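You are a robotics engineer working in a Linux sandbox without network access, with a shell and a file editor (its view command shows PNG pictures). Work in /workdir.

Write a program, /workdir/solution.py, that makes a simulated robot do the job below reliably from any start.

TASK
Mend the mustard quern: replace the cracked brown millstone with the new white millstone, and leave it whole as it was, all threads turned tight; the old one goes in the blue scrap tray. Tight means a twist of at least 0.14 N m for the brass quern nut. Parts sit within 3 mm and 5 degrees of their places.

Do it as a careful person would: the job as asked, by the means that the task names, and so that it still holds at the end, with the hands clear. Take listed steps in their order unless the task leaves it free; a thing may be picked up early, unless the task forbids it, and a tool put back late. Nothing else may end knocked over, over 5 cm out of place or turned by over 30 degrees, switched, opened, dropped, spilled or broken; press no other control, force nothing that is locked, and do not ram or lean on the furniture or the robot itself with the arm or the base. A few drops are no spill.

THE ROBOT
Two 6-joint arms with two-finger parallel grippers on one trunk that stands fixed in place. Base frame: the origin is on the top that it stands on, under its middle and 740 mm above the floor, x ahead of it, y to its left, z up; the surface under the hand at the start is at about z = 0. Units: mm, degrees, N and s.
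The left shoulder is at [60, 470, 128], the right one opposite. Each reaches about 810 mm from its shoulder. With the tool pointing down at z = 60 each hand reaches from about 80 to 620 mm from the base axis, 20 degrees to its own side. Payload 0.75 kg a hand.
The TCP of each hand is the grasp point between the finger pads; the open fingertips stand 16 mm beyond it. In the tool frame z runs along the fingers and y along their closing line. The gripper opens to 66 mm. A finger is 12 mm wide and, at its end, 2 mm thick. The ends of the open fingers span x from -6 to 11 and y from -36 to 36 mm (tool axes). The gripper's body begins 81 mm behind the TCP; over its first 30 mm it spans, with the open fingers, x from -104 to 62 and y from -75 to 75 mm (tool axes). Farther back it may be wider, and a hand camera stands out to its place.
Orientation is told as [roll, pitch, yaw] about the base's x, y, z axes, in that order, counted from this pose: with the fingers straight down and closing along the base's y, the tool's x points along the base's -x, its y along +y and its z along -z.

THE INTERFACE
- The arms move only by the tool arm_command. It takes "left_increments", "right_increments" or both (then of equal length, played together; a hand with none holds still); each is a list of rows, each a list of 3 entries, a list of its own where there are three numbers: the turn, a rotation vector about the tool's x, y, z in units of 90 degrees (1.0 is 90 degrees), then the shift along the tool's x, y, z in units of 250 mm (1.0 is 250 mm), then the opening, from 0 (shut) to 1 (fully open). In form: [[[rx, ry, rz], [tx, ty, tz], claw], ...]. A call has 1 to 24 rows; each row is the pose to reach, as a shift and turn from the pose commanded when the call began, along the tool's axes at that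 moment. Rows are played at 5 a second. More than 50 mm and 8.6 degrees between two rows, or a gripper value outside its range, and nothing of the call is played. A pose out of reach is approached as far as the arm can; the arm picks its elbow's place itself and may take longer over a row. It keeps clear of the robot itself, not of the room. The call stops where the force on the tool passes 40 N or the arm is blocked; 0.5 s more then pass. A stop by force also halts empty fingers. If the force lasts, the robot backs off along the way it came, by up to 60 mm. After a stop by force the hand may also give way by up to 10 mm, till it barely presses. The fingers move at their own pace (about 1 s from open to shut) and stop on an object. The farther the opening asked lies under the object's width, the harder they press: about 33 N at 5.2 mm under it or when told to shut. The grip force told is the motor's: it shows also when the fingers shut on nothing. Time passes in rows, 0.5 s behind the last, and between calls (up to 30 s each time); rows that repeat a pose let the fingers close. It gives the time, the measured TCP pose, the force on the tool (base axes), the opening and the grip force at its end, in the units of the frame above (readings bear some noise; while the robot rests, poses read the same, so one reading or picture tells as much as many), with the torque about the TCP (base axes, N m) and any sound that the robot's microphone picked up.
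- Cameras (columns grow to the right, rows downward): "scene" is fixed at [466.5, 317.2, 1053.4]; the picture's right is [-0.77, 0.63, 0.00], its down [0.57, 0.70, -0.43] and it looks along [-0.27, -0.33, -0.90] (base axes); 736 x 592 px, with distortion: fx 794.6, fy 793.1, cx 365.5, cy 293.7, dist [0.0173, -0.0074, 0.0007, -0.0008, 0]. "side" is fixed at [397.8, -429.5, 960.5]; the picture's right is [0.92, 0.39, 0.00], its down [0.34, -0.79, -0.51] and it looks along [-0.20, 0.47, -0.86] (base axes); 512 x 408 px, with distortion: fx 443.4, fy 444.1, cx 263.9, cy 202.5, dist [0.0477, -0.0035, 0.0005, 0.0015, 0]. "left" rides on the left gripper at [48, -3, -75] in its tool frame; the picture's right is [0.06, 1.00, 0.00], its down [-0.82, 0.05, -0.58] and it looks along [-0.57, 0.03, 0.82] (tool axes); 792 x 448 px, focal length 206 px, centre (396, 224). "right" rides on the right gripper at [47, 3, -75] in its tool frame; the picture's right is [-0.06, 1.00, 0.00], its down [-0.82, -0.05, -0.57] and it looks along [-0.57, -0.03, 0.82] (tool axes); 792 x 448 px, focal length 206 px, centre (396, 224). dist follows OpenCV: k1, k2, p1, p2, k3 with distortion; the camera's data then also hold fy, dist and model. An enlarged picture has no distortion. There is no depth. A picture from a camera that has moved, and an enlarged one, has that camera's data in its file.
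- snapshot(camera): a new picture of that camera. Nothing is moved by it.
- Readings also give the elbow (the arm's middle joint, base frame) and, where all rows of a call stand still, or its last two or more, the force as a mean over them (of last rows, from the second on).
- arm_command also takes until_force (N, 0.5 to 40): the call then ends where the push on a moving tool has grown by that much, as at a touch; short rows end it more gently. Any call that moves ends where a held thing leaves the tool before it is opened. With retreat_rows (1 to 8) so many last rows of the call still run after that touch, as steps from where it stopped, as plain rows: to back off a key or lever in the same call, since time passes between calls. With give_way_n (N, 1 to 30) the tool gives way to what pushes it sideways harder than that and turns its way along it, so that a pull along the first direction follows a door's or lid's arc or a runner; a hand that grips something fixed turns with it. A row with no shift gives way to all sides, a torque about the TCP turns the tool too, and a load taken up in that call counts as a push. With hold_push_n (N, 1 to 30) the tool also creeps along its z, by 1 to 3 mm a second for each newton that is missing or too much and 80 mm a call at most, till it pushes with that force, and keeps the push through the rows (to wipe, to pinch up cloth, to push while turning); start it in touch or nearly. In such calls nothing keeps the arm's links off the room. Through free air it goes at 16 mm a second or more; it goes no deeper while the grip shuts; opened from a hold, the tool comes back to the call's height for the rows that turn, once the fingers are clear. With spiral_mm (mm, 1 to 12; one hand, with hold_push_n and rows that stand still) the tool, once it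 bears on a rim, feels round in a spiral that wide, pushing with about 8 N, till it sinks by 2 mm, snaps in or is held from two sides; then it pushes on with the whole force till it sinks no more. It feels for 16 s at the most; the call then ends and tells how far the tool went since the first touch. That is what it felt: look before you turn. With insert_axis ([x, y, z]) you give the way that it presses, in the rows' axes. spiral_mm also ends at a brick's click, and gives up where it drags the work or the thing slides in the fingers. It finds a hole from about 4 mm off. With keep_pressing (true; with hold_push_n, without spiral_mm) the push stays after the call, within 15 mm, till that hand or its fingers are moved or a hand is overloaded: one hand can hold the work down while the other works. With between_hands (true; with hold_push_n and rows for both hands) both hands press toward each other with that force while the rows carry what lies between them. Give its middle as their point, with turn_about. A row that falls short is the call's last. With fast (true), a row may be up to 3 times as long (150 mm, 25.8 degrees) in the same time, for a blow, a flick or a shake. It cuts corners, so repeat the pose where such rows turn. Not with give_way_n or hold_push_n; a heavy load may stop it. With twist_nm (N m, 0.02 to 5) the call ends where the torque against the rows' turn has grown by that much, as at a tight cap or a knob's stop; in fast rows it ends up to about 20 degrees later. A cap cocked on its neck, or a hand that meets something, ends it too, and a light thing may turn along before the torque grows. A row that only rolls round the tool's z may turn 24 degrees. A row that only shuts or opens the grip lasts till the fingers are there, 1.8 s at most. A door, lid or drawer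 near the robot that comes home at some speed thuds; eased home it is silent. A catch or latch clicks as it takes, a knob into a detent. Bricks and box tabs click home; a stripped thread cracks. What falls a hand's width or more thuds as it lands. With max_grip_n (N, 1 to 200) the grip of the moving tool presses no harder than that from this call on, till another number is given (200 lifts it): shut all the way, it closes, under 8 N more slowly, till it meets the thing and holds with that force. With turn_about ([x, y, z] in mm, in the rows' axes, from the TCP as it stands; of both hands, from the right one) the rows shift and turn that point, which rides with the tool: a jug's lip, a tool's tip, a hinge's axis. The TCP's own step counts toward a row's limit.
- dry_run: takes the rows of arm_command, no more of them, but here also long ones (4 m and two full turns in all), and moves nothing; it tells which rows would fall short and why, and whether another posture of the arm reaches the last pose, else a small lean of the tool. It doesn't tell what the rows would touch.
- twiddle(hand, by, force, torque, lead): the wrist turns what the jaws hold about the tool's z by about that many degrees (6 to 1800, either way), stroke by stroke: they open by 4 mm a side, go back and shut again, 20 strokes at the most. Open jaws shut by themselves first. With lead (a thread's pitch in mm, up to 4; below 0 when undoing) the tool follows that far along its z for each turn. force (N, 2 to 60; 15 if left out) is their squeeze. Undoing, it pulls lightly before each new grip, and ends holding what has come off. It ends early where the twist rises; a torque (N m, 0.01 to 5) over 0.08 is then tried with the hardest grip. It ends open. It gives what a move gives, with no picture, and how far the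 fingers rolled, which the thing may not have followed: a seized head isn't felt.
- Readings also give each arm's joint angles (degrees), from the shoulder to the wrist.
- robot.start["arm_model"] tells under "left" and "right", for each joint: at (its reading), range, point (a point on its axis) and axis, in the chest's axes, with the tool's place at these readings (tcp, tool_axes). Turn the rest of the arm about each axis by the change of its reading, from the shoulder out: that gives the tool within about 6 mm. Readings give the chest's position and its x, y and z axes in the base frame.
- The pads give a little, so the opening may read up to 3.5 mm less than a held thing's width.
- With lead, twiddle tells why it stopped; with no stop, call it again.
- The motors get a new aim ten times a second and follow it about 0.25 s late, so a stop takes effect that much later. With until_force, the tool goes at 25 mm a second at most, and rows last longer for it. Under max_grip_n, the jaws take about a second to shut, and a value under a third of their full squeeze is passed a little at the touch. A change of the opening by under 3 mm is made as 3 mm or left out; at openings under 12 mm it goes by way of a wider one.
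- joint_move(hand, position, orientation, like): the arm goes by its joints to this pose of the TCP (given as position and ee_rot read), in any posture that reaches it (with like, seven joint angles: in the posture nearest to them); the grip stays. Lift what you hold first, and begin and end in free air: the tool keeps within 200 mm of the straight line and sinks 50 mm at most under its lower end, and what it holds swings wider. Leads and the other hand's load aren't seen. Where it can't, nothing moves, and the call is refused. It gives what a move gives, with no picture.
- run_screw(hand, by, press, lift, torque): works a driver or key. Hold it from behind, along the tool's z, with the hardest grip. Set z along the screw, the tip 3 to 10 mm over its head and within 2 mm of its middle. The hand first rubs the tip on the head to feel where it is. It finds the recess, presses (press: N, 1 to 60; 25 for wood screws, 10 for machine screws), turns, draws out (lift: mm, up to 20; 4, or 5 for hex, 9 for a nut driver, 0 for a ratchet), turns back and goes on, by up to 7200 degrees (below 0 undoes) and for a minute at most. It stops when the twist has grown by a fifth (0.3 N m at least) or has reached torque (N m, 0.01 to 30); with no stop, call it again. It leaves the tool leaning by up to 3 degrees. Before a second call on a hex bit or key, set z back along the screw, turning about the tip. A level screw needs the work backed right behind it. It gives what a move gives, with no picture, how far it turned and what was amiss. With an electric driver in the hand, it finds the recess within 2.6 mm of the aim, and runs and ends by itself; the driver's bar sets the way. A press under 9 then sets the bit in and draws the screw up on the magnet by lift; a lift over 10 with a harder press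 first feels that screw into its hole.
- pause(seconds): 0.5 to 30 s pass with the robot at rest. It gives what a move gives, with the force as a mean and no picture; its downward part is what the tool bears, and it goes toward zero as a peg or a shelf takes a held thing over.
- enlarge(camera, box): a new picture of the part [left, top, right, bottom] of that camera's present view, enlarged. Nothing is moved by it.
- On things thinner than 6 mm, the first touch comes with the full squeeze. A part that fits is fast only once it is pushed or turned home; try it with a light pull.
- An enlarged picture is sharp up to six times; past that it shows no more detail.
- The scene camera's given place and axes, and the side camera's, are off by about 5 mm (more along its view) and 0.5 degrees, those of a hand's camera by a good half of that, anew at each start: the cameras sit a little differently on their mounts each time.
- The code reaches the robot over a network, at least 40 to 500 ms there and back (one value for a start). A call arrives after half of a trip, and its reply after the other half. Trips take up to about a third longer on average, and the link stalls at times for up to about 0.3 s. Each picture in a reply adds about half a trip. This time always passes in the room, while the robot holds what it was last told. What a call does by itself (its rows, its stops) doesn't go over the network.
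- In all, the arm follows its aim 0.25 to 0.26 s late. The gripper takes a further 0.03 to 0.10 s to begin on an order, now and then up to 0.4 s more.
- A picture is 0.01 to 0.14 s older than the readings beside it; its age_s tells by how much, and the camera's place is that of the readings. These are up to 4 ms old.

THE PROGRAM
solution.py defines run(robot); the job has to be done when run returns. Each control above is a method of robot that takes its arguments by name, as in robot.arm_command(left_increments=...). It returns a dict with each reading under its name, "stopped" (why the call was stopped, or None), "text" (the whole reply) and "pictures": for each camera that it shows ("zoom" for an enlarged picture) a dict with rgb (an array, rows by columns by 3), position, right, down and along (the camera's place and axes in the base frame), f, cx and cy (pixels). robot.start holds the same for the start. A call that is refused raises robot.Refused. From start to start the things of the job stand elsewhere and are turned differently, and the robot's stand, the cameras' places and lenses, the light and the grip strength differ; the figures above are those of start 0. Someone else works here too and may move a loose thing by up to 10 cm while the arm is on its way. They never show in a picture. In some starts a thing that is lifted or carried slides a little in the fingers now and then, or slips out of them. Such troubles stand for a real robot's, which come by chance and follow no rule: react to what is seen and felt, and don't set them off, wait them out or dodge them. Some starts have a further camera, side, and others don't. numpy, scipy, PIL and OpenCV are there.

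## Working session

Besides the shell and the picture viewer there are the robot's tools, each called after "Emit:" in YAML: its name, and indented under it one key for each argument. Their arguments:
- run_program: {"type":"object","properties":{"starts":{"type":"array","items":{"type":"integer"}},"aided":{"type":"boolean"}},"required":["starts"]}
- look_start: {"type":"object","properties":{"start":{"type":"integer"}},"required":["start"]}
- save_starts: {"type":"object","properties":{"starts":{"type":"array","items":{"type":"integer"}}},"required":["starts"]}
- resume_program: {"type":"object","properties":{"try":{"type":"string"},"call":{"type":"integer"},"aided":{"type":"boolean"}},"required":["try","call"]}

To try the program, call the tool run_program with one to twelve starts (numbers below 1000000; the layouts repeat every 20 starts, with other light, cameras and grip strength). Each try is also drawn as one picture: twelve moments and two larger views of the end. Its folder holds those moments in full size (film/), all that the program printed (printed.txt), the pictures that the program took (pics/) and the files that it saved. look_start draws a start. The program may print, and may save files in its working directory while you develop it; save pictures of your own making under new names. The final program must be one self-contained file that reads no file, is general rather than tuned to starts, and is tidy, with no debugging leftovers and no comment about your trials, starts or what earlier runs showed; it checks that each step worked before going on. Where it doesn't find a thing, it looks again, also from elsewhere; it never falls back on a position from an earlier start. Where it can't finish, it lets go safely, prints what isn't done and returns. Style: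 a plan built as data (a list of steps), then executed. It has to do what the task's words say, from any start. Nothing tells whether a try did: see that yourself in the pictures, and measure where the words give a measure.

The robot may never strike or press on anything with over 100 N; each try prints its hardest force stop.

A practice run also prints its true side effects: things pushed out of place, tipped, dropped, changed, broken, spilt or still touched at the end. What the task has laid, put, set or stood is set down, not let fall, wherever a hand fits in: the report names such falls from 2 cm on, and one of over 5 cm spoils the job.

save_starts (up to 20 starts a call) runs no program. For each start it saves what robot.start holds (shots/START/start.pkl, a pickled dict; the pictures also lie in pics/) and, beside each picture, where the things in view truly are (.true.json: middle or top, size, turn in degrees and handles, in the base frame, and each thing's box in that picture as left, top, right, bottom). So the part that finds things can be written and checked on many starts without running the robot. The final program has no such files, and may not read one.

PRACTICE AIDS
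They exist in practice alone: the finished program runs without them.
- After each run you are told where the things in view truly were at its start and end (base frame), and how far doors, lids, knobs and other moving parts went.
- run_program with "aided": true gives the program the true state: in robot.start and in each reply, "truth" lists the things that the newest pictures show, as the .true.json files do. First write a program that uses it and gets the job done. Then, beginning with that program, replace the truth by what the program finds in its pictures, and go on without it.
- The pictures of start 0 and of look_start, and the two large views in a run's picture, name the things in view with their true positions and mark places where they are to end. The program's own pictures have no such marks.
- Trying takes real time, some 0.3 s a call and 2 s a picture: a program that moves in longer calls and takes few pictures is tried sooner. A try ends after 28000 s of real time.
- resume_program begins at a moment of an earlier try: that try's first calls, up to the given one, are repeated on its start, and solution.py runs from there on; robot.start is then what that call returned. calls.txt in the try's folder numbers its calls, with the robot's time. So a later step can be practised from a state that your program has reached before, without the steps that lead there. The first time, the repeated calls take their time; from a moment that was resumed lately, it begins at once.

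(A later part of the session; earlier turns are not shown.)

```bash
cd /workdir; cat dev/h_job.py | sed -n 380,730p; cat dev/z_plan.py
```

```text
    # ---- putting down

    def let_go(self, arm, level, mounted=False):
        part, frame = arm.part, arm.held
        tell(arm, 'letting go'); truth(self.robot)  # DEV
        arm.grip(part.opening)
        part.frame = upright([*frame[:2, 3], level], bearing(frame[:3, 0]))
        arm.part, part.mounted = None, mounted
        arm.move(moved(arm.tool, self.HOVER * Z), step=14)

    def surface_is(self, arm, colour, goal):
        """Whether what the hand camera sees round the held part's goal has the colour that it should."""
        view = arm.look(locate=False)
        view.hide(carry(arm.held, arm.part.hull * [1.05, 1.05, 1]))
        share = share_of(view, colour, goal[:3, 3], arm.part.shape.radius + 12)
        log('  surface', colour, share)  # DEV
        return share > 0.8

    def set_down(self, arm, goal, colour="table"):
        """Put the held part on a level surface. Returns False, still holding it, if that is not free."""
        level = goal[2, 3]
        self.go(arm, moved(goal, 48 * Z) @ inverse(arm.in_hand))
        self.measure_in_hand(arm)
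        if not self.surface_is(arm, colour, goal):
            return False
        lowest = carry(goal @ inverse(arm.in_hand), FINGERTIPS)[:, 2].min()
        goal = moved(goal, max(0, level + 1.5 - lowest) * Z)
        for height, step in ((12, 8), (-2.5, self.GENTLY)):
            arm.move(moved(goal, height * Z) @ inverse(arm.in_hand), step=step, learn=height > 0)
            self.check_grip(arm)
        if arm.held[2, 3] > goal[2, 3] + 9 or colour == "blue" and not self.surface_is(arm, colour, goal):
            return False
        self.let_go(arm, level)
        return True

    def free_spot(self, arm, takers):
        """A frame on the bare table for the held part, with room round it and well within the reach of a taker."""
        part, hold = arm.part, inverse(arm.in_hand)
        spots, bare = (values[self.bare[1] > part.shape.radius + 10] for values in self.bare)
        room = self.room.distance(arm, spots + 5 * Z, self.posts()) - part.shape.radius
        stretch = np.min([norm((spots - taker.chain.shoulder)[:, :2], axis=1) for _, taker, _, _ in takers], axis=0)
        cost = (norm((spots - arm.tool[:3, 3])[:, :2], axis=1) + 2.5 * np.maximum(0, 70 - room)
                + 1.5 * np.maximum(0, 40 + part.shape.radius - bare) + 2 * np.maximum(0, stretch - 440)
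                + 8 * np.maximum(0, stretch - 530) + 2 * np.maximum(0, 240 - norm(spots, axis=1)))
        for index in np.argsort(np.where(room > 20, cost, np.inf))[:int((room > 20).sum())]:
            near = [entry for entry in takers if norm(spots[index] - entry[1].chain.shoulder) < entry[1].chain.reach + 60]
            if not near or norm(spots[index] - arm.chain.shoulder) > arm.chain.reach + 60:
                continue
            found = [(self.ease(arm, frame, hold), frame) for frame in (upright(spots[index], yaw) for yaw in range(0, 360, 30))]
            for ease, frame in sorted((entry for entry in found if entry[0] is not None), key=lambda entry: -entry[0]):
                if ease > 10 and any(self.ease(taker, frame, other) is not None for _, taker, _, other in near):
                    log('  spot chosen', frame[:3, 3], room[index], ease)  # DEV
                    return frame
        raise Trouble(f"there is no free spot for the {part.name}")

    def lay_aside(self, arm, goals):
        """Put the held part on a free spot from which a hand can take it to one of the goals."""
        part = arm.part
        self.glance()
        takers = self.takers(part, goals) if goals else [(0, arm, None, inverse(arm.in_hand))]
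        if not takers:
            raise Trouble(f"no hand can take the {part.name} to its place")
        frame = self.free_spot(arm, takers)
        try:
            if not self.set_down(arm, frame):
                raise Trouble(f"the spot for the {part.name} is taken")
        except Trouble:
            self.bare[1][norm(self.bare[0] - frame[:3, 3], axis=1) < 70] = 0
            raise
        if not self.examine(arm, part):
            self.search(part)

    def bring(self, part, goals):
        """Get a part into a hand that can take it to one of the goals. Returns the arm and that goal."""
        for _ in range(3):
            arm = self.holder(part) or self.pick(part, goals)
            entry = self.easiest([arm], goals, [inverse(arm.in_hand)])
            if entry:
                return arm, entry[2]
            self.lay_aside(arm, goals)
        raise Trouble(f"no hand can take the {part.name} to its place")

    # ---- the spindle

    def aim(self, arm, yaw):
        """Hold a part just over its guide on the spindle. Returns the tool's pose for any height of the part."""
        def tool_at(height):
            return self.on_quern(height, yaw) @ inverse(arm.in_hand)

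        self.go(arm, tool_at(SPINDLE + 16))
        self.measure_in_hand(arm)
        arm.move(tool_at(arm.part.entry + 10), step=12)
        arm.settle(tool_at(arm.part.entry + 4), 0.6, 6, step=3)
        self.check_grip(arm)
        tell(arm, 'over'); truth(self.robot)  # DEV
        return tool_at

    def lower(self, arm, tool_at, height, enough, step=GENTLY):
        """Lower the held part toward a height, rubbing it round where it catches. Returns whether it got low enough."""
        for radius in (0, 3, 5):
            if radius:
                arm.spiral(tool_at(self.height_of(arm.held) - 4), radius)
            arm.move(tool_at(height), step=step, learn=False)
            self.check_grip(arm)
            if self.height_of(arm.held) > enough:
                self.measure_in_hand(arm)
            tell(arm, 'lowered %.1f' % self.height_of(arm.held)); truth(self.robot)  # DEV
            if self.height_of(arm.held) < enough:
                return True
        return False

    def swing(self, arm, height):
        """The widest range of yaws through which a hand can roll over the spindle."""
        place, posts = self.on_quern(height)[:3, 3], self.posts(self.quern)
        middle = bearing(place - arm.chain.shoulder)
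        runs, run = [], []
        for yaw in middle + np.arange(-150, 151, 10):
            angles = arm.posture(pointing_down(place, yaw))
            run = run + [yaw] if angles is not None and self.room.clearance(arm, angles, posts) > 14 else []
            runs.append(run)
        run = max(runs, key=len)
        if len(run) < 7:
            return None
        spare = max(0, run[-1] - run[0] - 220) / 2
        return run[0] + spare, run[-1] - spare

    def turner(self):
        """The arm that turns the nut best, and its range of yaws."""
        found = [(self.swing(arm, SPINDLE + self.HOVER + 20), arm) for arm in self.arms]
        found = [(norm(self.quern[:3, 3] - arm.chain.shoulder), arm, *yaws) for yaws, arm in found if yaws]
        if not found:
            raise Trouble("no hand can turn the nut")
        return min(found, key=lambda entry: entry[0])[1:]

    def nut_height(self, arm, nut):
        """Look at the nut from above and take its height from its size and place in the picture."""
        view = arm.look()
        frame, share = fit_outline(NUT, nut.frame, [view], [0.7, 0.7, 6, 0, 0, 0], reach=7)
        log('  nut seen', frame[:3, 3] - self.quern[:3, 3], nut.place[2] - self.quern[2, 3], share)  # DEV
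        if share < 0.55:
            raise Trouble("the nut is not on the spindle")
        return self.height_of(frame)

    def come_over_nut(self, arm, nut, yaw):
        arm.claw = self.TURNING / arm.OPENING
        self.go(arm, pointing_down(nut.place + 45 * Z, yaw))
        self.nut_height(arm, nut)

    def stroke(self, arm, nut, start, end, **options):
        """Grip the nut and turn it from one yaw to another. Returns False where the twist stopped that."""
        arm.settle(pointing_down(nut.place + 20 * Z, start), 1.3, 2, step=8)
        before = arm.angles[5]
        through = arm.roll(end - start, 0, **options)
        if abs(arm.width - nut.width) > 4:
            arm.grip(self.TURNING)
            raise Trouble("the fingers missed the nut")
        height = self.height_of(nut.frame) + PITCH * (before - arm.angles[5]) / 360
        nut.frame = self.on_quern(np.clip(height, nut.seat, THREAD))
        return through

    def comes_off(self, arm, slack=0.0):
        """Pull at the gripped nut till it rises or the pull is felt; if the thread holds it, ease off again."""
        home, height = arm.sent, arm.tool[2, 3]
        for pull in (8, 13):
            arm.play([moved(home, (pull + slack) * Z)] * 2)
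            tell(arm, 'pulled %.1f' % (arm.tool[2, 3] - height)); truth(self.robot, only='nut wheel')  # DEV
            if arm.tool[2, 3] > height + 4:
                return True
            if arm.force[2] < -10:
                break
        arm.play([moved(home, slack * Z)])
        return False

    def nip_up(self, arm, friction):
        """Turn the gripped nut on in small steps till the twist is reached. Returns the highest twist felt."""
        felt = []
        while len(felt) < 18 and max(felt, default=0) < TWIST:
            arm.play([arm.sent @ pose(axes=turn(2 * Z))] * 5)
            felt.append(arm.torque[2] - friction)
        log('  nip', friction, np.array(felt)); truth(self.robot, only='nut wheel')  # DEV
        return max(felt)

    # ---- the steps of the plan

    def look_over(self):
        """Map the table and find the quern, the new stone, the tray and the leaflet."""
        self.withdraw()
        self.scene = scene = self.picture()
        width, height = (int(size) // 2 for size in scene.size)
        for left in (0, width):
            for top in (0, height):
                self.table.add(self.picture(box=[left, top, left + width, top + height]))
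        found = [find_leaflet(scene, *zone) for zone in (([-350, -400], [-80, 400]), ([330, -400], [750, 400]))]
        self.room.leaflets = [frame for frame, fit in found if fit >= np.clip(max(fit for _, fit in found), 0.35, 0.6)]
        bare, points, _ = plan_view(scene, colour_maps(scene)["table"], 0, *REACH, 4.0)
        room = 4 * cv2.distanceTransform(np.pad(bare > 0.5, 1).astype(np.uint8), cv2.DIST_L2, 5)[1:-1, 1:-1]
        self.bare = points[::5, ::5].reshape(-1, 3), room[::5, ::5].ravel()
        self.parts["wheel"].mounted = True
        for part in (self.parts[name] for name in ("wheel", "new stone", "tray")):
            part.frame = self.spot(part, scene)
            if part.frame is None:
                self.search(part)
        self.quern = upright(self.parts["wheel"].place * [1, 1, 0])
        for part in (self.parts[name] for name in ("nut", "wheel", "cover", "old stone")):
            part.frame, part.mounted = self.on_quern(part.seat), True

    def measure_quern(self):
        """Calibrate the working arm and measure the spindle's place and the wheel's turn from several sides."""
        arm, first, last = self.turner()
        nut, wheel = self.parts["nut"], self.parts["wheel"]
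        inward = unit((arm.chain.shoulder - self.quern[:3, 3]) * [1, 1, 0])
        views = []
        for back, height, yaw in ((130, 240, (first + last) / 2), (0, 215, last), (0, 190, (first + last) / 2), (0, 185, first)):
            self.go(arm, pointing_down(self.quern[:3, 3] + back * inward + height * Z, yaw))
            views.append(arm.look())
        if arm.calibration.sightings < 3:
            raise Trouble("the hand camera cannot make out the table")
        top, share = fit_outline(NUT, nut.frame, views[1:], [5, 5, 1, 0, 0, 0], reach=7)
        frame = moved(top, (wheel.seat - nut.seat) * Z)
        frame = self.find_knob(arm, frame @ upright((0, 0, 0), spoke_turn(views, frame)), [self.scene, *views], False)
        frame, other = fit_outline(WHEEL, frame, views[1:], [1, 1, 2, 0, 0, 3], [(NUT, top)])
        log('  quern', top[:3, 3], share, frame[:3, 3], bearing(frame[:3, 0]), other, first, last)  # DEV
        if min(share, other) < 0.55:
            raise Trouble("the quern does not look as it should")
        self.quern = upright([*top[:2, 3], (top[2, 3] - nut.seat + frame[2, 3] - wheel.seat) / 2])
        self.yaws[WHEEL] = bearing(frame[:3, 0])
        for part in self.standing():
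            if part.mounted:
                part.frame = self.seats_of(part)[0]

    def undo(self, nut):
        """Unscrew the nut stroke by stroke, till a light pull lifts it."""
        if not nut.mounted or nut.dropped:
            return
        arm, first, last = self.turner()
        self.come_over_nut(arm, nut, first)
        for _ in range(int(3600 / (last - first))):
            self.stroke(arm, nut, first, last)
            in_hand = inverse(arm.tool) @ nut.frame
            if self.comes_off(arm):
                nut.frame = arm.tool @ in_hand
                return self.lift(arm, nut)
            arm.roll(first - last, self.TURNING)
        raise Trouble("the nut does not come off")

    def take_off(self, part):
        """Take a part off the quern and lay it on the table."""
        arm = self.holder(part)
        if arm or part.mounted or part.dropped:
            self.lay_aside(arm or self.pick(part, self.seats_of(part)), self.seats_of(part))

    def scrap(self, stone):
        """Take the old stone off and set it in the tray."""
        tray = self.parts["tray"]

        def places():
            return [upright([*tray.place[:2], TRAY.FLOOR], yaw) for yaw in range(0, 360, 30)]

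        if STONE not in self.yaws:
            self.approach(stone, places())
            self.yaws[STONE] = stone.yaw
        for _ in range(4):
            self.bring(stone, places())
            self.glance()
            arm, goal = self.bring(stone, places())
            if self.set_down(arm, goal, "blue"):
                break
            self.search(tray)
        else:
            raise Trouble("the stone does not go into the tray")
        if not self.examine(arm, stone) or norm(stone.place - goal[:3, 3]) > 15:
            raise Trouble("the stone does not lie in the tray")

    def mount(self, part):
        """Slide a part down the spindle onto its seat."""
        arm, seat = self.bring(part, self.seats_of(part))
        tool_at = self.aim(arm, bearing(seat[:3, 0]))
        if not (self.lower(arm, tool_at, part.entry - 8, part.entry - 3)
                and self.lower(arm, tool_at, part.seat + 7, part.seat + 13, 5)
                and self.lower(arm, tool_at, part.seat - 3, part.seat + 3)):
            raise Trouble(f"the {part.name} did not go on")
        self.let_go(arm, seat[2, 3], True)
        seen = self.examine(arm, part)
        shift, vector = gap(seat, part.frame)
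        if not seen or norm(shift[:2]) > 2.8 or shift[2] > 3.5 or part.shape is WHEEL and norm(vector) > 4:
            raise Trouble(f"the {part.name} does not sit as it should")

    def start_nut(self, nut):
        """Press the nut on the spindle's tip and turn it till the thread holds it."""
        arm, _ = self.bring(nut, self.seats_of(nut))
        yaws = self.swing(arm, SPINDLE + 35)
        if yaws is None:
            raise Trouble("the hand has no room to turn the nut")
        first, last = yaws
        tool_at = self.aim(arm, last - bearing(-arm.in_hand[0, :3]))
        self.lower(arm, tool_at, THREAD - 4, THREAD + 1.6)
        arm.roll(first - last, 0, 15, twist_nm=0.2)
        self.check_grip(arm)
        if self.comes_off(arm, 3):
            raise Trouble("the thread did not take the nut")
        arm.grip(self.TURNING)
        nut.frame = self.on_quern(THREAD - PITCH * (last - first) / 360)
        arm.part, nut.mounted = None, True

    def tighten(self, nut):
        """Run the nut down and turn it tight."""
        arm, first, last = self.turner()
        self.come_over_nut(arm, nut, last)
        wound, running = arm.angles[5], []
        for _ in range(int(3600 / (last - first))):
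            through = self.stroke(arm, nut, last, first, pace=12, twist_nm=0.12)
            tell(arm, 'stroke'); truth(self.robot, only='nut wheel')  # DEV
            if through:
                running.append(arm.torque[2])
            elif self.nip_up(arm, np.clip(np.median(running or [0.05]), 0, 0.12)) > 0.8 * TWIST:
                break
            arm.roll(arm.angles[5] - wound, self.TURNING)
        else:
            raise Trouble("the nut does not get tight")
        arm.grip(self.TURNING)
        arm.move(moved(arm.tool, 30 * Z), step=14)
        if self.nut_height(arm, nut) > nut.seat + 3.5:
            raise Trouble("the nut is tight, but not down on the wheel")

    def withdraw(self):
        for arm in self.arms:
            self.rest(arm)

    def give_up(self):
        """Put down what is held, on a free spot or else where it is, and take the hands away."""
        for arm in self.arms:
            for _ in range(2):
                with suppress(Exception):
                    if arm.part:
                        self.lay_aside(arm, [])
            with suppress(Exception):
                if arm.part:
                    arm.move(moved(arm.tool, -arm.held[2, 3] * Z), step=self.GENTLY, learn=False, until_force=20)
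                    self.let_go(arm, arm.held[2, 3])
            with suppress(Exception):
                self.rest(arm)


# ---------------------------------------------------------------- the plan

ATTEMPTS = 5


def make_plan():
    """The job as a list of (what is done, the Workshop's method, the part it is done to)."""
    return [
        ("look over the table", Workshop.look_over, None),
        ("measure the quern", Workshop.measure_quern, None),
        ("unscrew the nut", Workshop.undo, "nut"),
        ("lay the nut aside", Workshop.take_off, "nut"),
        ("take the hand wheel off", Workshop.take_off, "wheel"),
        ("take the cover off", Workshop.take_off, "cover"),
        ("put the cracked millstone in the scrap tray", Workshop.scrap, "old stone"),
        ("put the white millstone on", Workshop.mount, "new stone"),
        ("put the cover back", Workshop.mount, "cover"),
        ("put the hand wheel back", Workshop.mount, "wheel"),
        ("start the nut on its thread", Workshop.start_nut, "nut"),
        ("turn the nut tight", Workshop.tighten, "nut"),
        ("take the hands away", Workshop.withdraw, None),
    ]


def carry_out(shop, title, action, name):
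    """Do one step, trying again where it goes wrong. Returns whether it was done."""
    log('#####', title)  # DEV
    for _ in range(ATTEMPTS):
        try:
            action(shop, *([shop.parts[name]] if name else []))
            return True
        except Exception as trouble:
            log('!!! TROUBLE', trouble, '' if isinstance(trouble, Trouble) else __import__('traceback').format_exc()); truth(shop.robot, True)  # DEV
            save_state((shop, shop.number), shop.robot, f'c{shop.robot.n}')  # DEV
            print(f"{title}: {trouble}")
    return False


def run(robot):
    robot = Counted(robot); state = resumed(robot)  # DEV
    shop, plan = Workshop(robot), make_plan()  # FINAL
    shop, plan = state[0] if state else Workshop(robot), make_plan()  # DEV
    for number, step in enumerate(plan):
        if state and number < state[1]: continue  # DEV
        shop.number = number  # DEV
        if not carry_out(shop, *step):
            shop.give_up()
            print("Not done:", "; ".join(title for title, _, _ in plan[number:]))
            return
        truth(robot); save_state((shop, number + 1), robot, number + 1)  # DEV
    print("The quern is mended.")
```

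```bash
cd /workdir; cat dev/e_arm.py dev/f_find.py dev/g_room.py
```

```text
# ---------------------------------------------------------------- one arm

class Trouble(Exception):
    """A step did not work out; it may be tried again."""


class Arm:
    """One arm, commanded in true poses on the table map.

    Its joints are soft. BAND is the lead that each needs to overcome its friction, SAG the lead that holds it up:
    a constant, a part that grows with the lever, and a part that grows with lever and load (all in degrees).
    """

    OPENING = 66.0
    BAND = np.array([0.16, 0.65, 0.37, 0.12, 0.24, 0.14])
    SAG = np.array([[0, 0.35, 0.12, 0, -0.24, 0], [0, -0.67, -0.53, 0, 0, 0], [0, -0.35, -0.3, 0, 0, 0]])

    def __init__(self, robot, side, table):
        self.robot, self.side, self.table = robot, side, table
        self.sign = 1 if side == "left" else -1
        self.home = pointing_down([330, self.sign * 440, 320])
        self.chain = Chain(robot.start, side)
        self.take(robot.start)
        self.sent = pose(self.read_pose[:3, 3] + 3 * Z, turn(Z * round(robot.start[f"{side}_ee_rot"][2])) @ DOWN)
        self.claw, self.part, self.in_hand, self.seated = 1.0, None, None, 0.7
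        self.bias, self.band, self.adrift = np.zeros(6), self.BAND.copy(), False
        self.nominal_mount = inverse(self.read_pose) @ View(robot.start["pictures"][side]).frame
        self.calibration = Calibration(self.chain, self.nominal_mount)
        self.seat_camera(View(robot.start["pictures"][side]))

    # ---- readings

    def take(self, reply):
        self.reply = reply
        axes = Rotation.from_euler("xyz", reply[f"{self.side}_ee_rot"], degrees=True).as_matrix() @ DOWN
        self.read_pose = pose(reply[f"{self.side}_position"], axes)
        angles = np.array(reply[f"{self.side}_joint angles"], float)[JOINTS] * self.chain.sense
        exact = self.chain.invert(self.read_pose, angles)
        self.angles = angles if exact is None else exact
        self.width = float(reply[f"{self.side}_gripper_width"])
        self.force = np.array(reply[f"{self.side}_contact_force"], float)
        self.torque = np.array(reply[f"{self.side}_ft_torque"], float)
        return reply

    @property
    def tool(self):
        return self.calibration.tool(self.angles, self.load)

    @property
    def held(self):
        return self.tool @ self.in_hand

    @property
    def load(self):
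        return self.part.load if self.part else 0.0

    # ---- pictures

    def seat_camera(self, view):
        """Find the hand camera's true seat from the outline of the wide open fingers."""
        view.frame, frame = self.nominal_mount, pose()
        for reach in (7, 3):
            frame, share = fit_outline(Fingers(self.width), frame, [view], [4, 4, 5, 0, 0, 0], reach=reach)
        if share > self.seated:
            self.calibration.mount, self.seated = inverse(frame) @ self.nominal_mount, share
        log('seat', self.side, frame[:3, 3], turn_of(frame), share)  # DEV

    def placed(self, picture):
        view = View(picture)
        angles = self.chain.invert(view.frame @ inverse(self.nominal_mount), self.angles)
        if angles is not None:
            self.angles, self.read_pose = angles, self.chain.solve(angles)[0]
        view.frame = self.calibration.camera(self.angles, self.load)
        view.clear = Fingers(self.width).free_sight(view, self.tool)
        return view

    def look(self, locate=True):
        """A hand camera picture with its true pose; locating it also improves the calibration."""
        picture = self.robot.snapshot(camera=self.side)["pictures"][self.side]
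        if self.seated < 0.95 and self.width > self.OPENING - 1:
            self.seat_camera(View(picture))
        view = self.placed(picture)
        if locate:
            information = self.table.locate(view, 15 if self.calibration.sightings > 1 else 70)
            if information is not None:
                self.calibration.learn(self.angles, self.load, view.frame, information)
                log('  look', self.side, 'news', *self.calibration.news, np.array(self.table.last), 'rest', *self.calibration.rest)  # DEV
            else: log('  look FAILED')  # DEV
            view = self.placed(picture)
        keep_view(view)  # DEV
        return view

    def close_up(self, view, points):
        """An enlarged picture of some points that lie in a view taken from where the hand is."""
        pixels = view.project(points)
        box = np.clip([pixels.min(0) - 12, pixels.max(0) + 12], 0, view.size).astype(int).ravel().tolist()
        view = self.placed(self.robot.enlarge(camera=self.side, box=box)["pictures"]["zoom"])
        keep_view(view)  # DEV
        return view

    # ---- motion

    def posture(self, goal):
        """The joint readings at which the hand is truly at the goal; None if it is out of reach."""
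        wrist = goal[:3, 3] - self.chain.hand * goal[:3, 2] - self.chain.shoulder
        if not 150 < norm(wrist) < self.chain.reach + 25:
            return None
        guess = np.array([bearing(wrist), 15.0, 90.0, 0.0, 80.0, 0.0])
        guess[5] = wrap(guess[0] - bearing(-goal[:3, 0]))
        angles = self.calibration.angles_for(goal, guess, self.load)
        if angles is not None:
            angles[5] = wrap(angles[5])
        return angles if self.chain.allows(angles) else None

    def straight(self, start, goal, angles):
        """Joint readings along a straight line between true poses, as far as the arm gets."""
        shift, vector = gap(start, goal)
        count = int(np.ceil(max(1, norm(shift) / 15, norm(vector) / 10) - 1e-6))
        line = [angles]
        for share in np.arange(1, count + 1) / count:
            angles = self.calibration.angles_for(between(start, goal, share), angles, self.load)
            if not self.chain.allows(angles):
                return line, False
            line.append(angles)
        return line, True

    def paced(self, line, step):
        """The rows along a line of joint readings, easing in and out."""
        tools = [self.chain.solve(angles)[0] for angles in line]
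        gaps = np.array([[norm(part) for part in gap(a, b)] for a, b in zip(tools, tools[1:])])
        way = np.cumsum([0, *np.max(gaps / [step, 7.0] + 1e-6, axis=1)])
        count = int(np.ceil(max(1, 1.5 * way[-1], np.sqrt(gaps[:, 0].sum()) / 1.5)))
        shares = np.arange(1, count + 1) / count
        return [np.array([np.interp(way[-1] * share ** 2 * (3 - 2 * share), way, joint) for joint in np.transpose(line)])
                for share in shares]

    def play(self, poses, claws=None, **options):
        """Send commanded poses as rows. Returns False where the arm stopped or fell short."""
        targets, last = [], self.sent
        for frame, claw in zip(poses, claws or [self.claw] * len(poses)):
            shift, vector = gap(last, frame)
            rolls = norm(shift) + norm(np.cross(vector, frame[:3, 2])) < 1e-4
            count = int(max(norm(shift) / 48, norm(vector) / (23.5 if rolls else 8.4))) + 1
            targets += [(between(last, frame, (i + 1) / count), claw) for i in range(count)]
            last = frame
        for first in range(0, len(targets), 24):
            batch = targets[first:first + 24]
            steps = [(inverse(self.sent) @ frame, claw) for frame, claw in batch]
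            rows = [[(turn_of(step) / 90).tolist(), (step[:3, 3] / 250).tolist(), float(claw)] for step, claw in steps]
            reply = self.take(self.robot.arm_command(**{f"{self.side}_increments": rows}, **options))
            self.sent, self.claw = batch[-1]
            held_truth(self)  # DEV
            if reply["stopped"] or any("out of reach" in key for key in reply):
                tell(self, '  STOP')  # DEV
                self.sent, self.adrift = self.command_for(self.angles), True
                return False
        return True

    def command_for(self, angles, push=0.0):
        """The pose to command so that the joints reach these angles, pushing through their friction."""
        sag = self.SAG[0] + self.chain.levers(angles) * (self.SAG[1] + self.load * self.SAG[2])
        return self.chain.solve(angles + sag + self.bias + self.band * push)[0]

    def follow(self, legs, step=32.0, learn=True, **options):
        """Run along lines of joint readings. Returns False where the arm was stopped on the way."""
        return self.track([angles for line in legs if len(line) > 1 for angles in self.paced(line, step)], learn, **options)

    def track(self, rows, learn, **options):
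        """Run through rows of joint readings.

        Where the hand ends in free air, learn how far the joints fall short or, after a stop, what is commanded.
        """
        furthest, push, poses = self.angles, np.zeros(6), []
        for angles in rows:
            going = np.abs(angles - furthest) > 0.07
            push, furthest = np.where(going, np.sign(angles - furthest), push), np.where(going, angles, furthest)
            poses.append(self.command_for(angles, push))
        if not self.play(poses + [poses[-1]] * 2 + [self.command_for(rows[-1])], **options):
            return False
        keep_joints(self, rows, push, learn)  # DEV
        if learn and self.adrift:
            log('  resync', *gap(self.sent, self.command_for(self.angles)))  # DEV
            self.sent, self.adrift = self.command_for(self.angles), False
        elif learn:
            short = np.clip(rows[-1] - self.angles, -1.5, 1.5)
            self.bias += 0.5 * short
            self.band = np.clip(self.band + 0.15 * short * push, 0.6 * self.BAND, 3 * self.BAND)
        return True

    def move(self, goal, **options):
        """Move straight to a true pose. Returns False where the arm was stopped on the way."""
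        line, reached = self.straight(self.tool, goal, self.angles)
        if not reached:
            raise Trouble(f"the {self.side} arm cannot reach {np.round(goal[:3, 3])}")
        return self.follow([line], **options)

    def settle(self, goal, tolerance=0.9, tries=4, **options):
        """Move to a true pose and correct till the hand is within the tolerance of it."""
        for _ in range(tries):
            if not self.move(goal, **options):
                return False
            shift, vector = gap(goal, self.tool)
            log('    settle', self.reply['time_s'], shift, vector, 'F', self.force, 'b', self.bias)  # DEV
            if norm(shift * [1, 1, 0.6]) < tolerance and norm(vector) < max(0.6, tolerance):
                break
        return True

    def spiral(self, goal, radius):
        """Rub round a true pose in a widening spiral, and come back to it."""
        shifts = [size * heading(55 * i) for i, size in enumerate([*np.linspace(0.5, radius, 20), 0])]
        rows = [self.calibration.angles_for(moved(goal, shift), self.angles, self.load) for shift in shifts]
        self.track([angles for angles in rows if angles is not None] or [self.angles], False)

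    def roll(self, degrees, opening, pace=22.0, **options):
        """Set the fingers, then roll the hand about its own axis: anticlockwise from above for positive degrees."""
        angles = np.linspace(0, degrees, int(abs(degrees) / pace) + 2)
        return self.play([self.sent @ pose(axes=turn(-Z * angle)) for angle in angles],
                         [opening / self.OPENING] * len(angles), **options)

    def grip(self, opening, **options):
        """Open or shut the fingers where the hand is."""
        self.play([self.sent] * 2, [opening / self.OPENING] * 2, **options)


# ---------------------------------------------------------------- finding things by colour

def above(values, limit, softness=0.08):
    return np.clip((values - limit) / (2 * softness) + 0.5, 0, 1)


def colour_maps(view):
    """How much each pixel looks like each colour, judged against the table's own."""
    if not hasattr(view, "maps"):
        colour, rgb = table_colour(view), blur(view.rgb, 0.7)
        warm, cool = np.moveaxis(tint(rgb) - tint(colour), -1, 0)
        light = np.log((rgb[..., 1] + 6) / (colour[1] + 6))
        grey = above(warm, 0.09, 0.04) * above(-warm, -0.42) * above(cool, 0.02, 0.04) * above(-cool, -0.4)
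        yellow = above(warm, 0.14) * above(-cool, 0.28)
        view.maps = {
            "table": table_mask(view, colour),
            "red": above(warm, 0.72, 0.12) * above(cool, -0.32),
            "yellow": yellow,
            "brass": np.maximum(yellow, above(warm, 0.1, 0.04) * above(light, 0.25, 0.1)),
            "brown": above(warm, 0.3) * above(-warm, -0.75) * above(cool, -0.36) * above(-cool, -0.08),
            "white": grey * above(light, 0.12, 0.12),
            "black": grey * above(-light, 0.45, 0.15),
            "blue": above(cool - warm, 0.45, 0.12) * above(cool, 0.3),
        }
        view.maps = {name: np.asarray(values, np.float32) for name, values in view.maps.items()}
    return view.maps


def plan_view(view, image, height, low, high, cell):
    """An image of the view resampled on a level grid; also the grid's points and what of it is seen."""
    x, y = np.meshgrid(np.arange(low[0], high[0], cell), np.arange(low[1], high[1], cell), indexing="ij")
    points = np.stack([x, y, np.full_like(x, height)], -1).astype(float)
    pixels = view.project(points)
    seen = (sample(view.clear, pixels) > 0.99).astype(np.float32)
    return sample(image, pixels) * seen, points, seen


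def share_of(view, colour, place, radius):
    """How much of what is seen of a level disc has a colour; 1 if hardly any of it is seen."""
    values, points, seen = plan_view(view, colour_maps(view)[colour], place[2], place - radius, place + radius, 2.0)
    within = norm(points - place, axis=-1) < radius
    return (values[within].sum() + 20) / (seen[within].sum() + 20)


def level_grid(low, high, cell):
    """Points on the table between two corners."""
    return np.mgrid[low[0]:high[0]:cell, low[1]:high[1]:cell, 0:1].reshape(3, -1).T


def ring(inner, outer, height, oblong=None):
    """Points spread over a level ring or, given by how much it is longer along x, over an oblong band."""
    steps = np.arange(48)
    out = np.stack([heading(137.5 * step) for step in steps])
    radii = inner + (outer - inner) * (steps[:, None] * 0.414 % 1)
    if oblong is not None:
        return out / np.abs(out).max(1, keepdims=True) * (radii + oblong * X) + height * Z
    return out * radii + height * Z


def find_pattern(view, pattern, stances, low, high):
    """The frame between two corners at which a pattern of colours fits best, and its fit (up to 1).

    pattern: (colour, points on the thing, weight); stances: the frames in which the thing may rest at x = y = 0.
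    """
    maps = colour_maps(view)

    def fit(places, stance, count):
        total = 0.0
        for colour, points, weight in pattern:
            pixels = view.project(places[:, None] + carry(stance, points[:count]))
            seen = sample(view.clear, pixels)
            enough = count * (0.6 if weight > 0 else 0.3)
            total += weight * (sample(maps[colour], pixels) * seen).sum(1) / np.maximum(seen.sum(1), enough)
        return total

    coarse, fine, found = level_grid(low, high, 5.0), level_grid((-3, -3), (3.1, 3.1), 1.5), []
    for stance in stances:
        places = (coarse[np.argsort(fit(coarse, stance, 16))[-40:], None] + fine).reshape(-1, 3)
        scores = fit(places, stance, 48)
        peak = (scores > scores.max() - 0.02) & (norm(places - places[scores.argmax()], axis=1) < 12)
        found.append((moved(stance, places[peak].mean(0)), float(scores.max())))
    return max(found, key=lambda entry: entry[1])


def find_leaflet(view, low, high):
    """The likeliest frame of a leaflet that stands between two corners and faces the robot, and its fit."""
    maps = colour_maps(view)
    table = blur(maps["table"], 2)
    paper = blur(cv2.dilate(maps["white"] * (1 - maps["table"]), disc(2)), 2)
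    face = Leaflet.on_front(*(values.ravel() for values in np.meshgrid(np.linspace(-0.9, 0.9, 5), [0.1, 0.4, 0.8])))
    across = np.concatenate([np.linspace(-0.9, 0.9, 12), np.repeat([-1, 1], 6)])
    up = np.concatenate([np.zeros(12), np.tile(np.linspace(0.08, 0.8, 6), 2)])
    within = Leaflet.on_front(across * 0.96, np.maximum(up, 0.04))
    beyond = Leaflet.on_front(across * 1.05, up) + np.outer(up == 0, 11 * X)

    def fit(places, yaw):
        def at(image, points):
            return sample(image, view.project(places[:, None] + points @ turn(Z * yaw).T))
        return (at(paper, within) * at(table, beyond)).mean(1) + (0.2 * at(paper, face) - at(table, face)).mean(1)

    def best_of(places, yaws):
        found = []
        for yaw in yaws:
            chosen = places[unit(places) @ heading(yaw) < -0.5]
            if len(chosen):
                scores = fit(chosen, yaw)
                found.append((scores.max(), chosen[scores.argmax()], yaw))
        return max(found, key=lambda entry: entry[0])

    _, place, yaw = best_of(level_grid(low, high, 14.0), np.arange(0, 360, 5))
    score, place, yaw = best_of(level_grid(place - 24, place + 24, 4.0), yaw + np.arange(-6, 7, 1.5))
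    log('leaflet', place, yaw, score)  # DEV
    return upright(place, yaw), score


def colour_round(views, frame, colours, offsets, usual):
    """For each degree that some points are turned about a frame's axis: how much more than usual they show colours."""
    points = carry(frame, np.stack([offsets @ turn(Z * angle).T for angle in range(360)]))
    total = 0.0
    for view in views:
        pixels, image = view.project(points), sum(colour_maps(view)[colour] for colour in colours)
        seen = sample(view.clear, pixels)
        total += ((np.minimum(sample(image, pixels), 1) - usual) * seen).mean(1)
    return total


def spoke_turn(views, frame):
    """By how much a wheel's spokes are turned from those of a frame."""
    red = colour_round(views, frame, ["red"], np.arange(22.0, 44.0, 2)[:, None] * X + WHEEL.LEVEL * Z, 0.2)
    return wrap(np.argmax(sum(np.roll(red, shift) for shift in range(-3, 4)).reshape(3, 120).sum(0)), 120)


def knob_signs(views, frame):
    """For each spoke of a wheel, how much speaks for the pale knob standing at its end."""
    stem = WHEEL.RIM * X + np.arange(38.0, 63.0, 3)[:, None] * Z
    return -colour_round(views, frame, ["red", "table", "blue", "black", "yellow"], stem, 0.6)[::120]


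def hole_turn(views, frame):
    """By how much a stone's six feed holes are turned from those of a frame."""
    angles, dark = np.arange(0.0, 360.0, 2.0), 0.0
    for view in views:
        pixels = view.project(carry(frame, [21 * heading(angle) + 26 * Z for angle in angles]))
        light = sample(blur(view.rgb[..., 1], 1.0), pixels)
        dark += (np.median(light) - light) * sample(view.clear, pixels)
    return float(np.degrees(np.angle(dark @ np.exp(6j * np.radians(angles)))) / 6)


def measure(shape, frame, views, freedom, others=(), reach=4.0):
    """Like fit_outline, but a wheel or a stone may be turned about its axis by any angle."""
    frame, share = fit_outline(shape, frame, views, freedom, others, reach)
    if shape in (WHEEL, STONE):
        frame = frame @ upright((0, 0, 0), (spoke_turn if shape is WHEEL else hole_turn)(views, frame))
        frame, share = fit_outline(shape, frame, views, np.minimum(freedom, 2), others, 1.0)
    return frame, share


WHEEL_PATTERN = [("red", ring(48, 53, 30), 0.8), ("red", ring(7, 12, 36), 0.2),
                 ("red", ring(59, 64, 30), -0.6), ("red", ring(36, 42, 30), -0.4)]
NUT_PATTERN = [("brass", ring(6, 12, 14), 0.7), ("table", ring(24, 32, 4), 0.3),
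               ("brass", ring(19, 30, 14), -0.6), ("brass", ring(0, 2, 14), -0.2)]
COVER_PATTERN = [("yellow", ring(38, 51, 45), 0.6), ("yellow", ring(20, 34, 70), 0.4), ("yellow", ring(60, 68, 30), -0.7)]
WHITE_PATTERN = [("white", ring(30, 47, 26), 0.85), ("black", ring(0, 11, 40), 0.15), ("white", ring(56, 68, 26), -0.9)]
BROWN_PATTERN = [("brown", ring(30, 47, 26), 0.85), ("black", ring(0, 11, 40), 0.15), ("brown", ring(54, 62, 26), -0.3)]
TRAY_PATTERN = [("blue", ring(0, 50, 15, Tray.OBLONG), 0.4), ("blue", ring(54, 68, 30, Tray.OBLONG), 0.6),
                ("blue", ring(74, 86, 24, Tray.OBLONG), -0.9)]
TIPPED = [pose(8 * Z, turn(35 * heading(angle))) for angle in range(0, 360, 15)]


# ---------------------------------------------------------------- keeping clear

def block(x, y, z):
    """Points that fill a box."""
    return np.stack(np.meshgrid(*(np.linspace(a, b, int((b - a) / 22) + 2) for a, b in (x, y, z))), -1).reshape(-1, 3)


FINGERTIPS = block((-2, 9), (-15, 15), (15, 16))
HAND = np.vstack([block((-6, 11), (-25, 25), (0, 16)), block((-12, 20), (-42, 42), (-30, -12)),
                  block((-20, 30), (-68, 68), (-66, -46)), block((-25, 32), (-75, 75), (-111, -81)),
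                  block((30, 64), (-14, 14), (-111, -64)), block((-122, 0), (-32, 32), (-160, -81))])


class Room:
    """What the hands have to keep clear of. A post is an upright cylinder: x, y, radius, top."""

    MARGIN, FOREARM = 18.0, 45.0
    SWERVES = [(0, 0, 0), (0, 0, 40), (60, 0, 0), (0, 60, 0), (0, -60, 0), (-60, 0, 0), (120, 0, 30), (0, 120, 30),
               (0, -120, 30)]

    def __init__(self, arms):
        self.leaflets = []
        self.robot_posts = [(0, 0, 34, 2000), (0, 0, 62, 70)]
        for arm in arms:
            self.robot_posts += [(*arm.chain.shoulder[:2], 105, 110), (*arm.chain.shoulder[:2], 70, 260)]

    def distance(self, arm, points, posts):
        """How far each point lies from the nearest post or leaflet."""
        posts = np.vstack([self.robot_posts + np.array([*arm.calibration.state[12:14], 0, 0]), *posts])
        out = norm(points[:, None, :2] - posts[:, :2], axis=-1) - posts[:, 2]
        up = points[:, None, 2] - posts[:, 3]
        distances = np.where((out > 0) & (up > 0), np.hypot(out, up), np.maximum(out, up)).min(1)
        for frame in self.leaflets:
            distances = np.minimum(distances, Leaflet.distance(carry(inverse(frame), points)) - 10)
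        return distances

    def clearance(self, arm, angles, posts, travelling=False):
        """The least room round the hand and forearm; when travelling also round its load and over the table."""
        points = HAND
        if travelling and arm.part:
            points = np.vstack([HAND, carry(arm.in_hand, arm.part.hull)])
        points = carry(arm.calibration.tool(angles, arm.load), points)
        joints = arm.chain.solve(angles)[1] + arm.calibration.state[12:15]
        forearm = np.linspace(joints[2], joints[4], 8)
        room = min(self.distance(arm, points, posts).min(), self.distance(arm, forearm, posts).min() - self.FOREARM)
        return min(room, points[:, 2].min()) if travelling else room

    def ease(self, arm, goal, rise, posts):
        """How well a hand can work at a pose and rise from it; None if it cannot."""
        worst, strain = 45.0, 0.0
        for frame in (moved(goal, rise * Z), goal):
            angles = arm.posture(frame)
            if angles is None or abs(angles[5]) > 160:
                return None
            worst = min(worst, self.clearance(arm, angles, posts))
            strain = max(strain, 0.1 * abs(angles[5]) + 0.7 * max(0, 48 - angles[2]) + 0.5 * max(0, 30 - angles[4]))
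        return worst - strain - 0.5 * (180 - tilt_of(goal)) if worst > 6 else None

    def route(self, arm, goal, posts):
        """Lines of joint readings that lead to the goal: up, across and down, if need be with the arm drawn in."""
        last = arm.posture(goal)
        if last is None:
            raise Trouble(f"the {arm.side} arm cannot reach {np.round(goal[:3, 3])}")
        columns = [arm.straight(frame, moved(frame, 210 * Z), angles)[0]
                   for frame, angles in ((arm.tool, arm.angles), (goal, last))]
        rooms = [[self.clearance(arm, angles, posts, True) for angles in column] for column in columns]
        need = min(self.MARGIN, max(rooms[0]) - 3, max(rooms[1]) - 3)
        levels = [[i for i, room in enumerate(column) if room >= need] for column in rooms]

        def across(start, end, swerve=(0, 0, 0)):
            shares = np.linspace(0, 1, 25)[:, None]
            bulge = np.linalg.lstsq(arm.chain.jacobian((start + end) / 2)[1], [*swerve, 0, 0, 0], rcond=1e-3)[0]
            line = start + shares * (end - start) + 4 * shares * (1 - shares) * bulge
            free = all((not any(swerve) or arm.chain.allows(line[k]))
                       and self.clearance(arm, line[k], posts, True) >= need - 3
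                       for k in sorted(range(1, 24), key=lambda k: k % 4))
            return list(line) if free else None

        def drawn_in(column, heights):
            tucked = arm.posture(arm.home)
            for i in heights:
                line = across(column[i], np.array([column[i][0], *tucked[1:5], column[i][5]]))
                if line:
                    return [column[:i + 1], line]
            return None

        choices = sorted((i + j + 0.03 * abs(i - j) + 0.1 * norm(swerve), i, j, swerve)
                         for i in levels[0] for j in levels[1] for swerve in self.SWERVES)
        for _, i, j, swerve in choices[:400]:
            line = across(columns[0][i], columns[1][j], swerve)
            if line:
                log('  route', i, j, swerve, need)  # DEV
                return [columns[0][:i + 1], line, columns[1][j::-1]]
        out, back = map(drawn_in, columns, levels)
        line = out and back and across(out[1][-1], back[1][-1])
        if not line:
            raise Trouble(f"the {arm.side} arm has no free way to {np.round(goal[:3, 3])}")
        log('  route drawn in', need)  # DEV
        return [*out, line, back[1][::-1], back[0][::-1]]
```

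```bash
cd /workdir; cat dev/devlog.py dev/env.py dev/viz.py build.sh lg.sh ev.py mv.py sv.py; ./build.sh dev/z_plan.py; cat dev/resume.txt; ls runs/024_start21 | head -20
```

```text
import pickle, time
np.set_printoptions(precision=2,suppress=True,linewidth=220)
_LOG=open('log.txt','a'); _VIEWS=[]
def log(*a):
    print(*[round(x,2) if isinstance(x,float) else x for x in a],file=_LOG,flush=True)
def keep_view(v):
    _VIEWS.append(1)
    pickle.dump(dict(png=cv2.imencode('.png',v.rgb.astype(np.uint8))[1],frame=v.frame,focal=v.focal,centre=v.centre,dist=v.dist,clear=cv2.imencode('.png',v.clear.astype(np.uint8))[1]),open('view%03d.pkl'%len(_VIEWS),'wb'))
    log('  view',len(_VIEWS))
import os, io
class Counted:
    def __init__(s,robot,n=0): s.__dict__.update(_r=robot,n=n,start=robot.start,Refused=robot.Refused,last=None)
    def __getattr__(s,name):
        f=getattr(s._r,name)
        def g(**k):
            s.n+=1; s.last=f(**k); return s.last
        return g
def _named():
    return {k:v for k,v in globals().items() if (isinstance(v,type) and v.__module__==__name__) or (k.isupper() and type(v).__module__==__name__) or (callable(v) and getattr(v,'__module__',0)==__name__)}
def save_state(obj,robot,tag):
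    ids={id(v):k for k,v in _named().items()}; ids[id(robot)]='@robot'
    class P(pickle.Pickler):
        def persistent_id(s,o):
            if isinstance(o,np.ndarray) and o.shape==(920,1240,3): return '@points'
            if isinstance(o,np.ndarray) and o.shape==(920,1240):
                import hashlib; h='map_'+hashlib.md5(o.tobytes()).hexdigest()[:8]+'.npy'
                if not os.path.exists(h): np.save(h,o.astype(np.float16))
                return '@'+h
            return ids.get(id(o))
        def reducer_override(s,o):
            if isinstance(o,View):
                d={k:v for k,v in o.__dict__.items() if k!='maps'}; d['rgb']=o.rgb.astype(np.uint8); d['clear']=o.clear.astype(np.uint8)
                return _unview,(d,)
            return NotImplemented
    P(open(f'state_{tag}.pkl','wb')).dump((robot.n,len(_VIEWS),obj)); log('== STATE',tag,'call',robot.n)
def _unview(d):
    v=View.__new__(View); v.__dict__.update(d); v.rgb=v.rgb.astype(np.float32); v.clear=v.clear.astype(np.float32); return v
def load_state(path,robot):
    class U(pickle.Unpickler):
        def persistent_load(s,k):
            if k=='@robot': return robot
            if k=='@points': return TableMap().points
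            if k.startswith('@map'): return np.load(os.path.join(os.path.dirname(path),k[1:])).astype(np.float32)
            return globals()[k]
    n,v,obj=U(open(path,'rb')).load()
    if robot is not None: robot.n=n
    return obj
def resumed(robot):
    if robot.start.get('time_s',1)>0:
        st=load_state(open('/workdir/dev/resume.txt').read().strip(),robot)
        for k,p in make_parts().items():
            o=st[0].parts[k];o.__dict__={**o.__dict__,**{a:b for a,b in p.__dict__.items() if a not in ('frame','dropped','mounted') or a not in o.__dict__}}
        return st
def truth(robot,fresh=False,only=''):
    r=robot.snapshot(camera='scene') if fresh or 'truth' not in (robot.last or {}) else robot.last
    log('  TRUTH',*['%s %d,%d,%d y%d t%d |'%({'new':'NEW','yel':'COV','red':'WHL','bra':'NUT','cra':'OLD'}.get(t['name'][:3],t['name']),*t['centre'],t['yaw'],t['tilt']) for t in r.get('truth',[]) if 'centre' in t and 'leaf' not in t['name'] and 'tray' not in t['name'] and (not only or any(o in t['name'] for o in only.split()))])
def tell(a,t):
    r=a.reply;s=a.side;log(t,r['time_s'],'tool',a.tool[:3,3],'w',a.width,r[s+'_gripper_force'],'F',a.force,r[s+'_ft_torque'],r['stopped'] or '',*[l for l in r['text'].split('\n') if not l.startswith(('left_','right_','chest','time')) and 'joints allow' not in l])
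def zoom_at(robot,sc,p,half=75):
    c=sc.project(p);h=half*sc.scale_at(p)
    v=View(robot.enlarge(camera='scene',box=[max(0,int(c[0]-h*1.24)),max(0,int(c[1]-h)),min(736,int(c[0]+h*1.24)),min(592,int(c[1]+h))])['pictures']['zoom']);keep_view(v);return v
def held_truth(a):
    if not a.part: return
    key={'brass nut':'bra','hand wheel':'red','cover':'yel','cracked millstone':'cra','white millstone':'new'}[a.part.name]
    for t in a.reply.get('truth',[]):
        if t['name'].startswith(key):
            f=a.tool@a.in_hand; c=carry(f,Z*a.part.shape.height/2)
            log('    held',a.reply['time_s'],'z %.0f'%f[2,3],'true-est',(np.array(t['centre'])-c).round(0),'tilt',t['tilt'],'%.0f'%tilt_of(f),'w',a.width)
def keep_joints(a,rows,push,learn):
    import json
    tool,pts,axes=a.chain.solve(a.angles);lev=tool[:3,3]-pts
    json.dump(dict(side=a.side,t=a.reply['time_s'],goal=list(rows[-1]),first=list(rows[0]),got=list(a.angles),bias=list(a.bias),band=list(a.band),push=list(push),learn=bool(learn),adrift=a.adrift,part=a.part.name if a.part else '',m=list((lev[:,0]*axes[:,1]-lev[:,1]*axes[:,0])/300),F=list(a.force),z=tool[2,3]),f:=open('joints.txt','a'));f.write('\n');f.close()
import os,sys,glob
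os.chdir('/tmp')
for f in ['a_geo','devlog']+[os.path.basename(p)[:-3] for p in sorted(glob.glob('/workdir/dev/[b-h]_*.py'))]+['viz']: exec(compile(open(f'/workdir/dev/{f}.py').read(),f,'exec'))
def log(*a): print(*[round(x,2) if isinstance(x,float) else x for x in a])
R='/workdir/runs/'
def draw(view,things,mag=1,crop=None):
    im=np.ascontiguousarray((255*(np.clip(view.rgb,0,255)/255)**.8).astype(np.uint8)[...,::-1])
    im=cv2.resize(im,None,fx=mag,fy=mag,interpolation=cv2.INTER_CUBIC);allp=[]
    for i,(sh,fr) in enumerate(things):
        p=EdgeProbe(view,sh,fr,[t for j,t in enumerate(things) if j!=i],2)
        if p.count:
            allp.append(p.pixels)
            for x in p.pixels: cv2.circle(im,tuple(((x+.5)*mag*16-8).astype(int)),16,[(255,255,0),(255,0,255),(0,255,0),(0,0,255)][i%4],-1,cv2.LINE_AA,4)
    if crop and allp:
        a=np.vstack(allp);c=((a.min(0)+a.max(0))/2*mag).astype(int)
        im=np.pad(im,((crop,crop),(crop,crop),(0,0)))[c[1]+crop//2:c[1]+crop//2+crop,c[0]+crop//2:c[0]+crop//2+crop]
    return im
def grid(ims,cols):
    ims=list(ims)
    h=max(i.shape[0] for i in ims);w=max(i.shape[1] for i in ims)
    ims=[np.pad(i,((0,h-i.shape[0]),(0,w-i.shape[1]),(0,0))) for i in ims]
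    while len(ims)%cols: ims.append(ims[0]*0)
    return np.vstack([np.hstack(ims[i:i+cols]) for i in range(0,len(ims),cols)])
def refine_dims(shape,data):
    """data: list of (view,frame,others): per outline group solve radial and axial change"""
    G={}
    for v,fr,oth in data:
        p=EdgeProbe(v,shape,fr,oth,3)
        if not p.count: continue
        off,w,near=p.pulls(np.zeros(6),1.2)
        rad=unit((p.points-fr[:3,3])-np.outer((p.points-fr[:3,3])@fr[:3,2],fr[:3,2]))
        J=np.c_[(p.jacobian[:,:3]*rad).sum(1),p.jacobian[:,:3]@fr[:3,2]]
        for g in set(p.group): k=p.group==g;G.setdefault(g,[]).append(np.c_[J[k],off[k],w[k],near[k]])
    for g in sorted(G):
        A=np.vstack(G[g]);w=np.sqrt(A[:,3]);x=np.linalg.solve((A[:,:2]*w[:,None]).T@(A[:,:2]*w[:,None])+np.eye(2)*.3,(A[:,:2]*w[:,None]).T@(A[:,2]*w))
        print('   ',g,len(A),'dr,dz',x.round(1),'near %.2f w %.2f'%(A[:,4].mean(),A[:,3].mean()))
np.set_printoptions(precision=2,suppress=True,linewidth=200)
def load_view(d,i):
    import pickle
    p=pickle.load(open(f'{d}/view{i:03d}.pkl','rb'));f=p['frame']
    v=View(dict(rgb=cv2.imdecode(p['png'],1),position=f[:3,3],right=f[:3,0],down=f[:3,1],along=f[:3,2],f=p['focal'][0],fy=p['focal'][1],cx=p['centre'][0]+.5,cy=p['centre'][1]+.5,dist=p['dist']))
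    v.clear=cv2.imdecode(p['clear'],0).astype(np.float32);return v
#!/bin/sh
# build.sh tail.py : dev build (with logging); build.sh final : the tidy program
cd /workdir
if [ "$1" = final ]; then cat dev/a_geo.py $(ls dev/[b-h]_*.py) dev/z_plan.py | grep -v '# DEV$' | sed 's/  # FINAL$//' > solution.py
else cat dev/a_geo.py dev/devlog.py $(ls dev/[b-h]_*.py) "$@" | grep -v '# FINAL$' > solution.py; fi
python3 -m py_compile solution.py
#!/bin/sh
# lg.sh run [from-pattern] : compact log
sed -n "/${2:-.}/,\$p" runs/$1/log.txt | grep -Ev "${3:-settle|look (left|right) news|  view|TRUTH|route}" | sed 's/  */ /g' | cut -c1-${W:-190}
import sys,re,json,glob,numpy as np
# ev.py RUN... : slides, stops, troubles, moved things
for d in sys.argv[1:]:
    print('=====',d); step='';prev=None;last={}
    for l in open(f'/workdir/runs/{d}/log.txt'):
        l=l.rstrip()
        if l.startswith('#####'): step=l[6:];prev=None
        if l.startswith('gripped'): prev=None
        m=re.match(r'\s+held (\S+) z (\S+) true-est \[(.*?)\] tilt (\d+) (\d+) w (\S+)',l)
        if 'in hand' in l:
            v=np.array(re.search(r'\[(.*?)\]',l).group(1).split(),float)
            if last.get('s')==step and abs(v-last['v']).max()>2.5: print('  ',step[:28],'| in hand',last['v'],'->',v)
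            last=dict(s=step,v=v);prev=None
        if m:
            v=np.array(m.group(3).split(),float);t=int(m.group(4))
            if prev is not None and (abs(v-prev[0]).max()>3.5 or abs(t-prev[1])>4): print('  ',step[:28],'| t',m.group(1),'z',m.group(2),'slide',v-prev[0],'tilt',prev[1],'->',t,'w',prev[2],m.group(6))
            prev=v,t,m.group(6)
        if 'STOP' in l and 'torque grew' not in l: print('  ',step[:28],'|',re.sub(r'\s+',' ',l)[:170])
        if '!!!' in l or 'FAILED' in l or 'nip' in l: print('  ',step[:28],'|',l[:150])
import sys,re,glob,numpy as np
# mv.py RUNGLOB : things that moved while not being the step's part
own={'unscrew':'NUT','lay the':'NUT','take the hand w':'WHL','take the cover':'COV','put the cracked':'OLD','put the white':'NEW','put the cover':'COV','put the hand':'WHL','start the':'NUT','turn the':'NUT'}
for f in sorted(glob.glob(f'/workdir/runs/{sys.argv[1]}/log.txt')):
    last={};step='';held=False
    for l in open(f):
        if l.startswith('#####'): step=l[6:].strip();held=step.startswith(('unscrew','lay','turn'))
        if 'TRUTH' in l:
            me=next((v for k,v in own.items() if step.startswith(k)),'')
            for n,x,y,z,a,t in re.findall(r'(\w+) (-?\d+),(-?\d+),(-?\d+) y(-?\d+) t(\d+)',l):
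                p=np.array([x,y,z,a,t],int)
                if n in last and np.abs(p-last[n])[:3].max()>6 and not(held and n==me): print(f[14:28],step[:26],n,last[n],p)
                last[n]=p
        if l.startswith('  in hand'): held=True
import sys
for f in ('a_geo','b_table','c_shapes','viz'): exec(open(f'/workdir/dev/{f}.py').read())
# sv.py run cols n[:x0,y0,x1,y1[:mag]] ...  -> /tmp/m.png
ims=[]
for a in sys.argv[3:]:
    a=a.split(':');v=load_view(sys.argv[1],int(a[0]));im=draw(v,[])
    if len(a)>1 and a[1]: x0,y0,x1,y1=map(int,a[1].split(','));im=im[y0:y1,x0:x1]
    if len(a)>2: im=cv2.resize(im,None,fx=float(a[2]),fy=float(a[2]),interpolation=cv2.INTER_CUBIC)
    im=np.ascontiguousarray(im);cv2.putText(im,a[0],(3,14),0,.5,(0,255,255));ims.append(im)
cv2.imwrite('/tmp/m.png',grid(ims,int(sys.argv[2])))
/workdir/runs/017_start0/state_10.pkl
calls.txt
film
film.png
joints.txt
log.txt
map_5e6d43af.npy
map_a6f2aa81.npy
pics
printed.txt
solution.py
state_1.pkl
state_10.pkl
state_2.pkl
state_3.pkl
state_4.pkl
state_5.pkl
state_6.pkl
state_7.pkl
state_8.pkl
state_9.pkl
```

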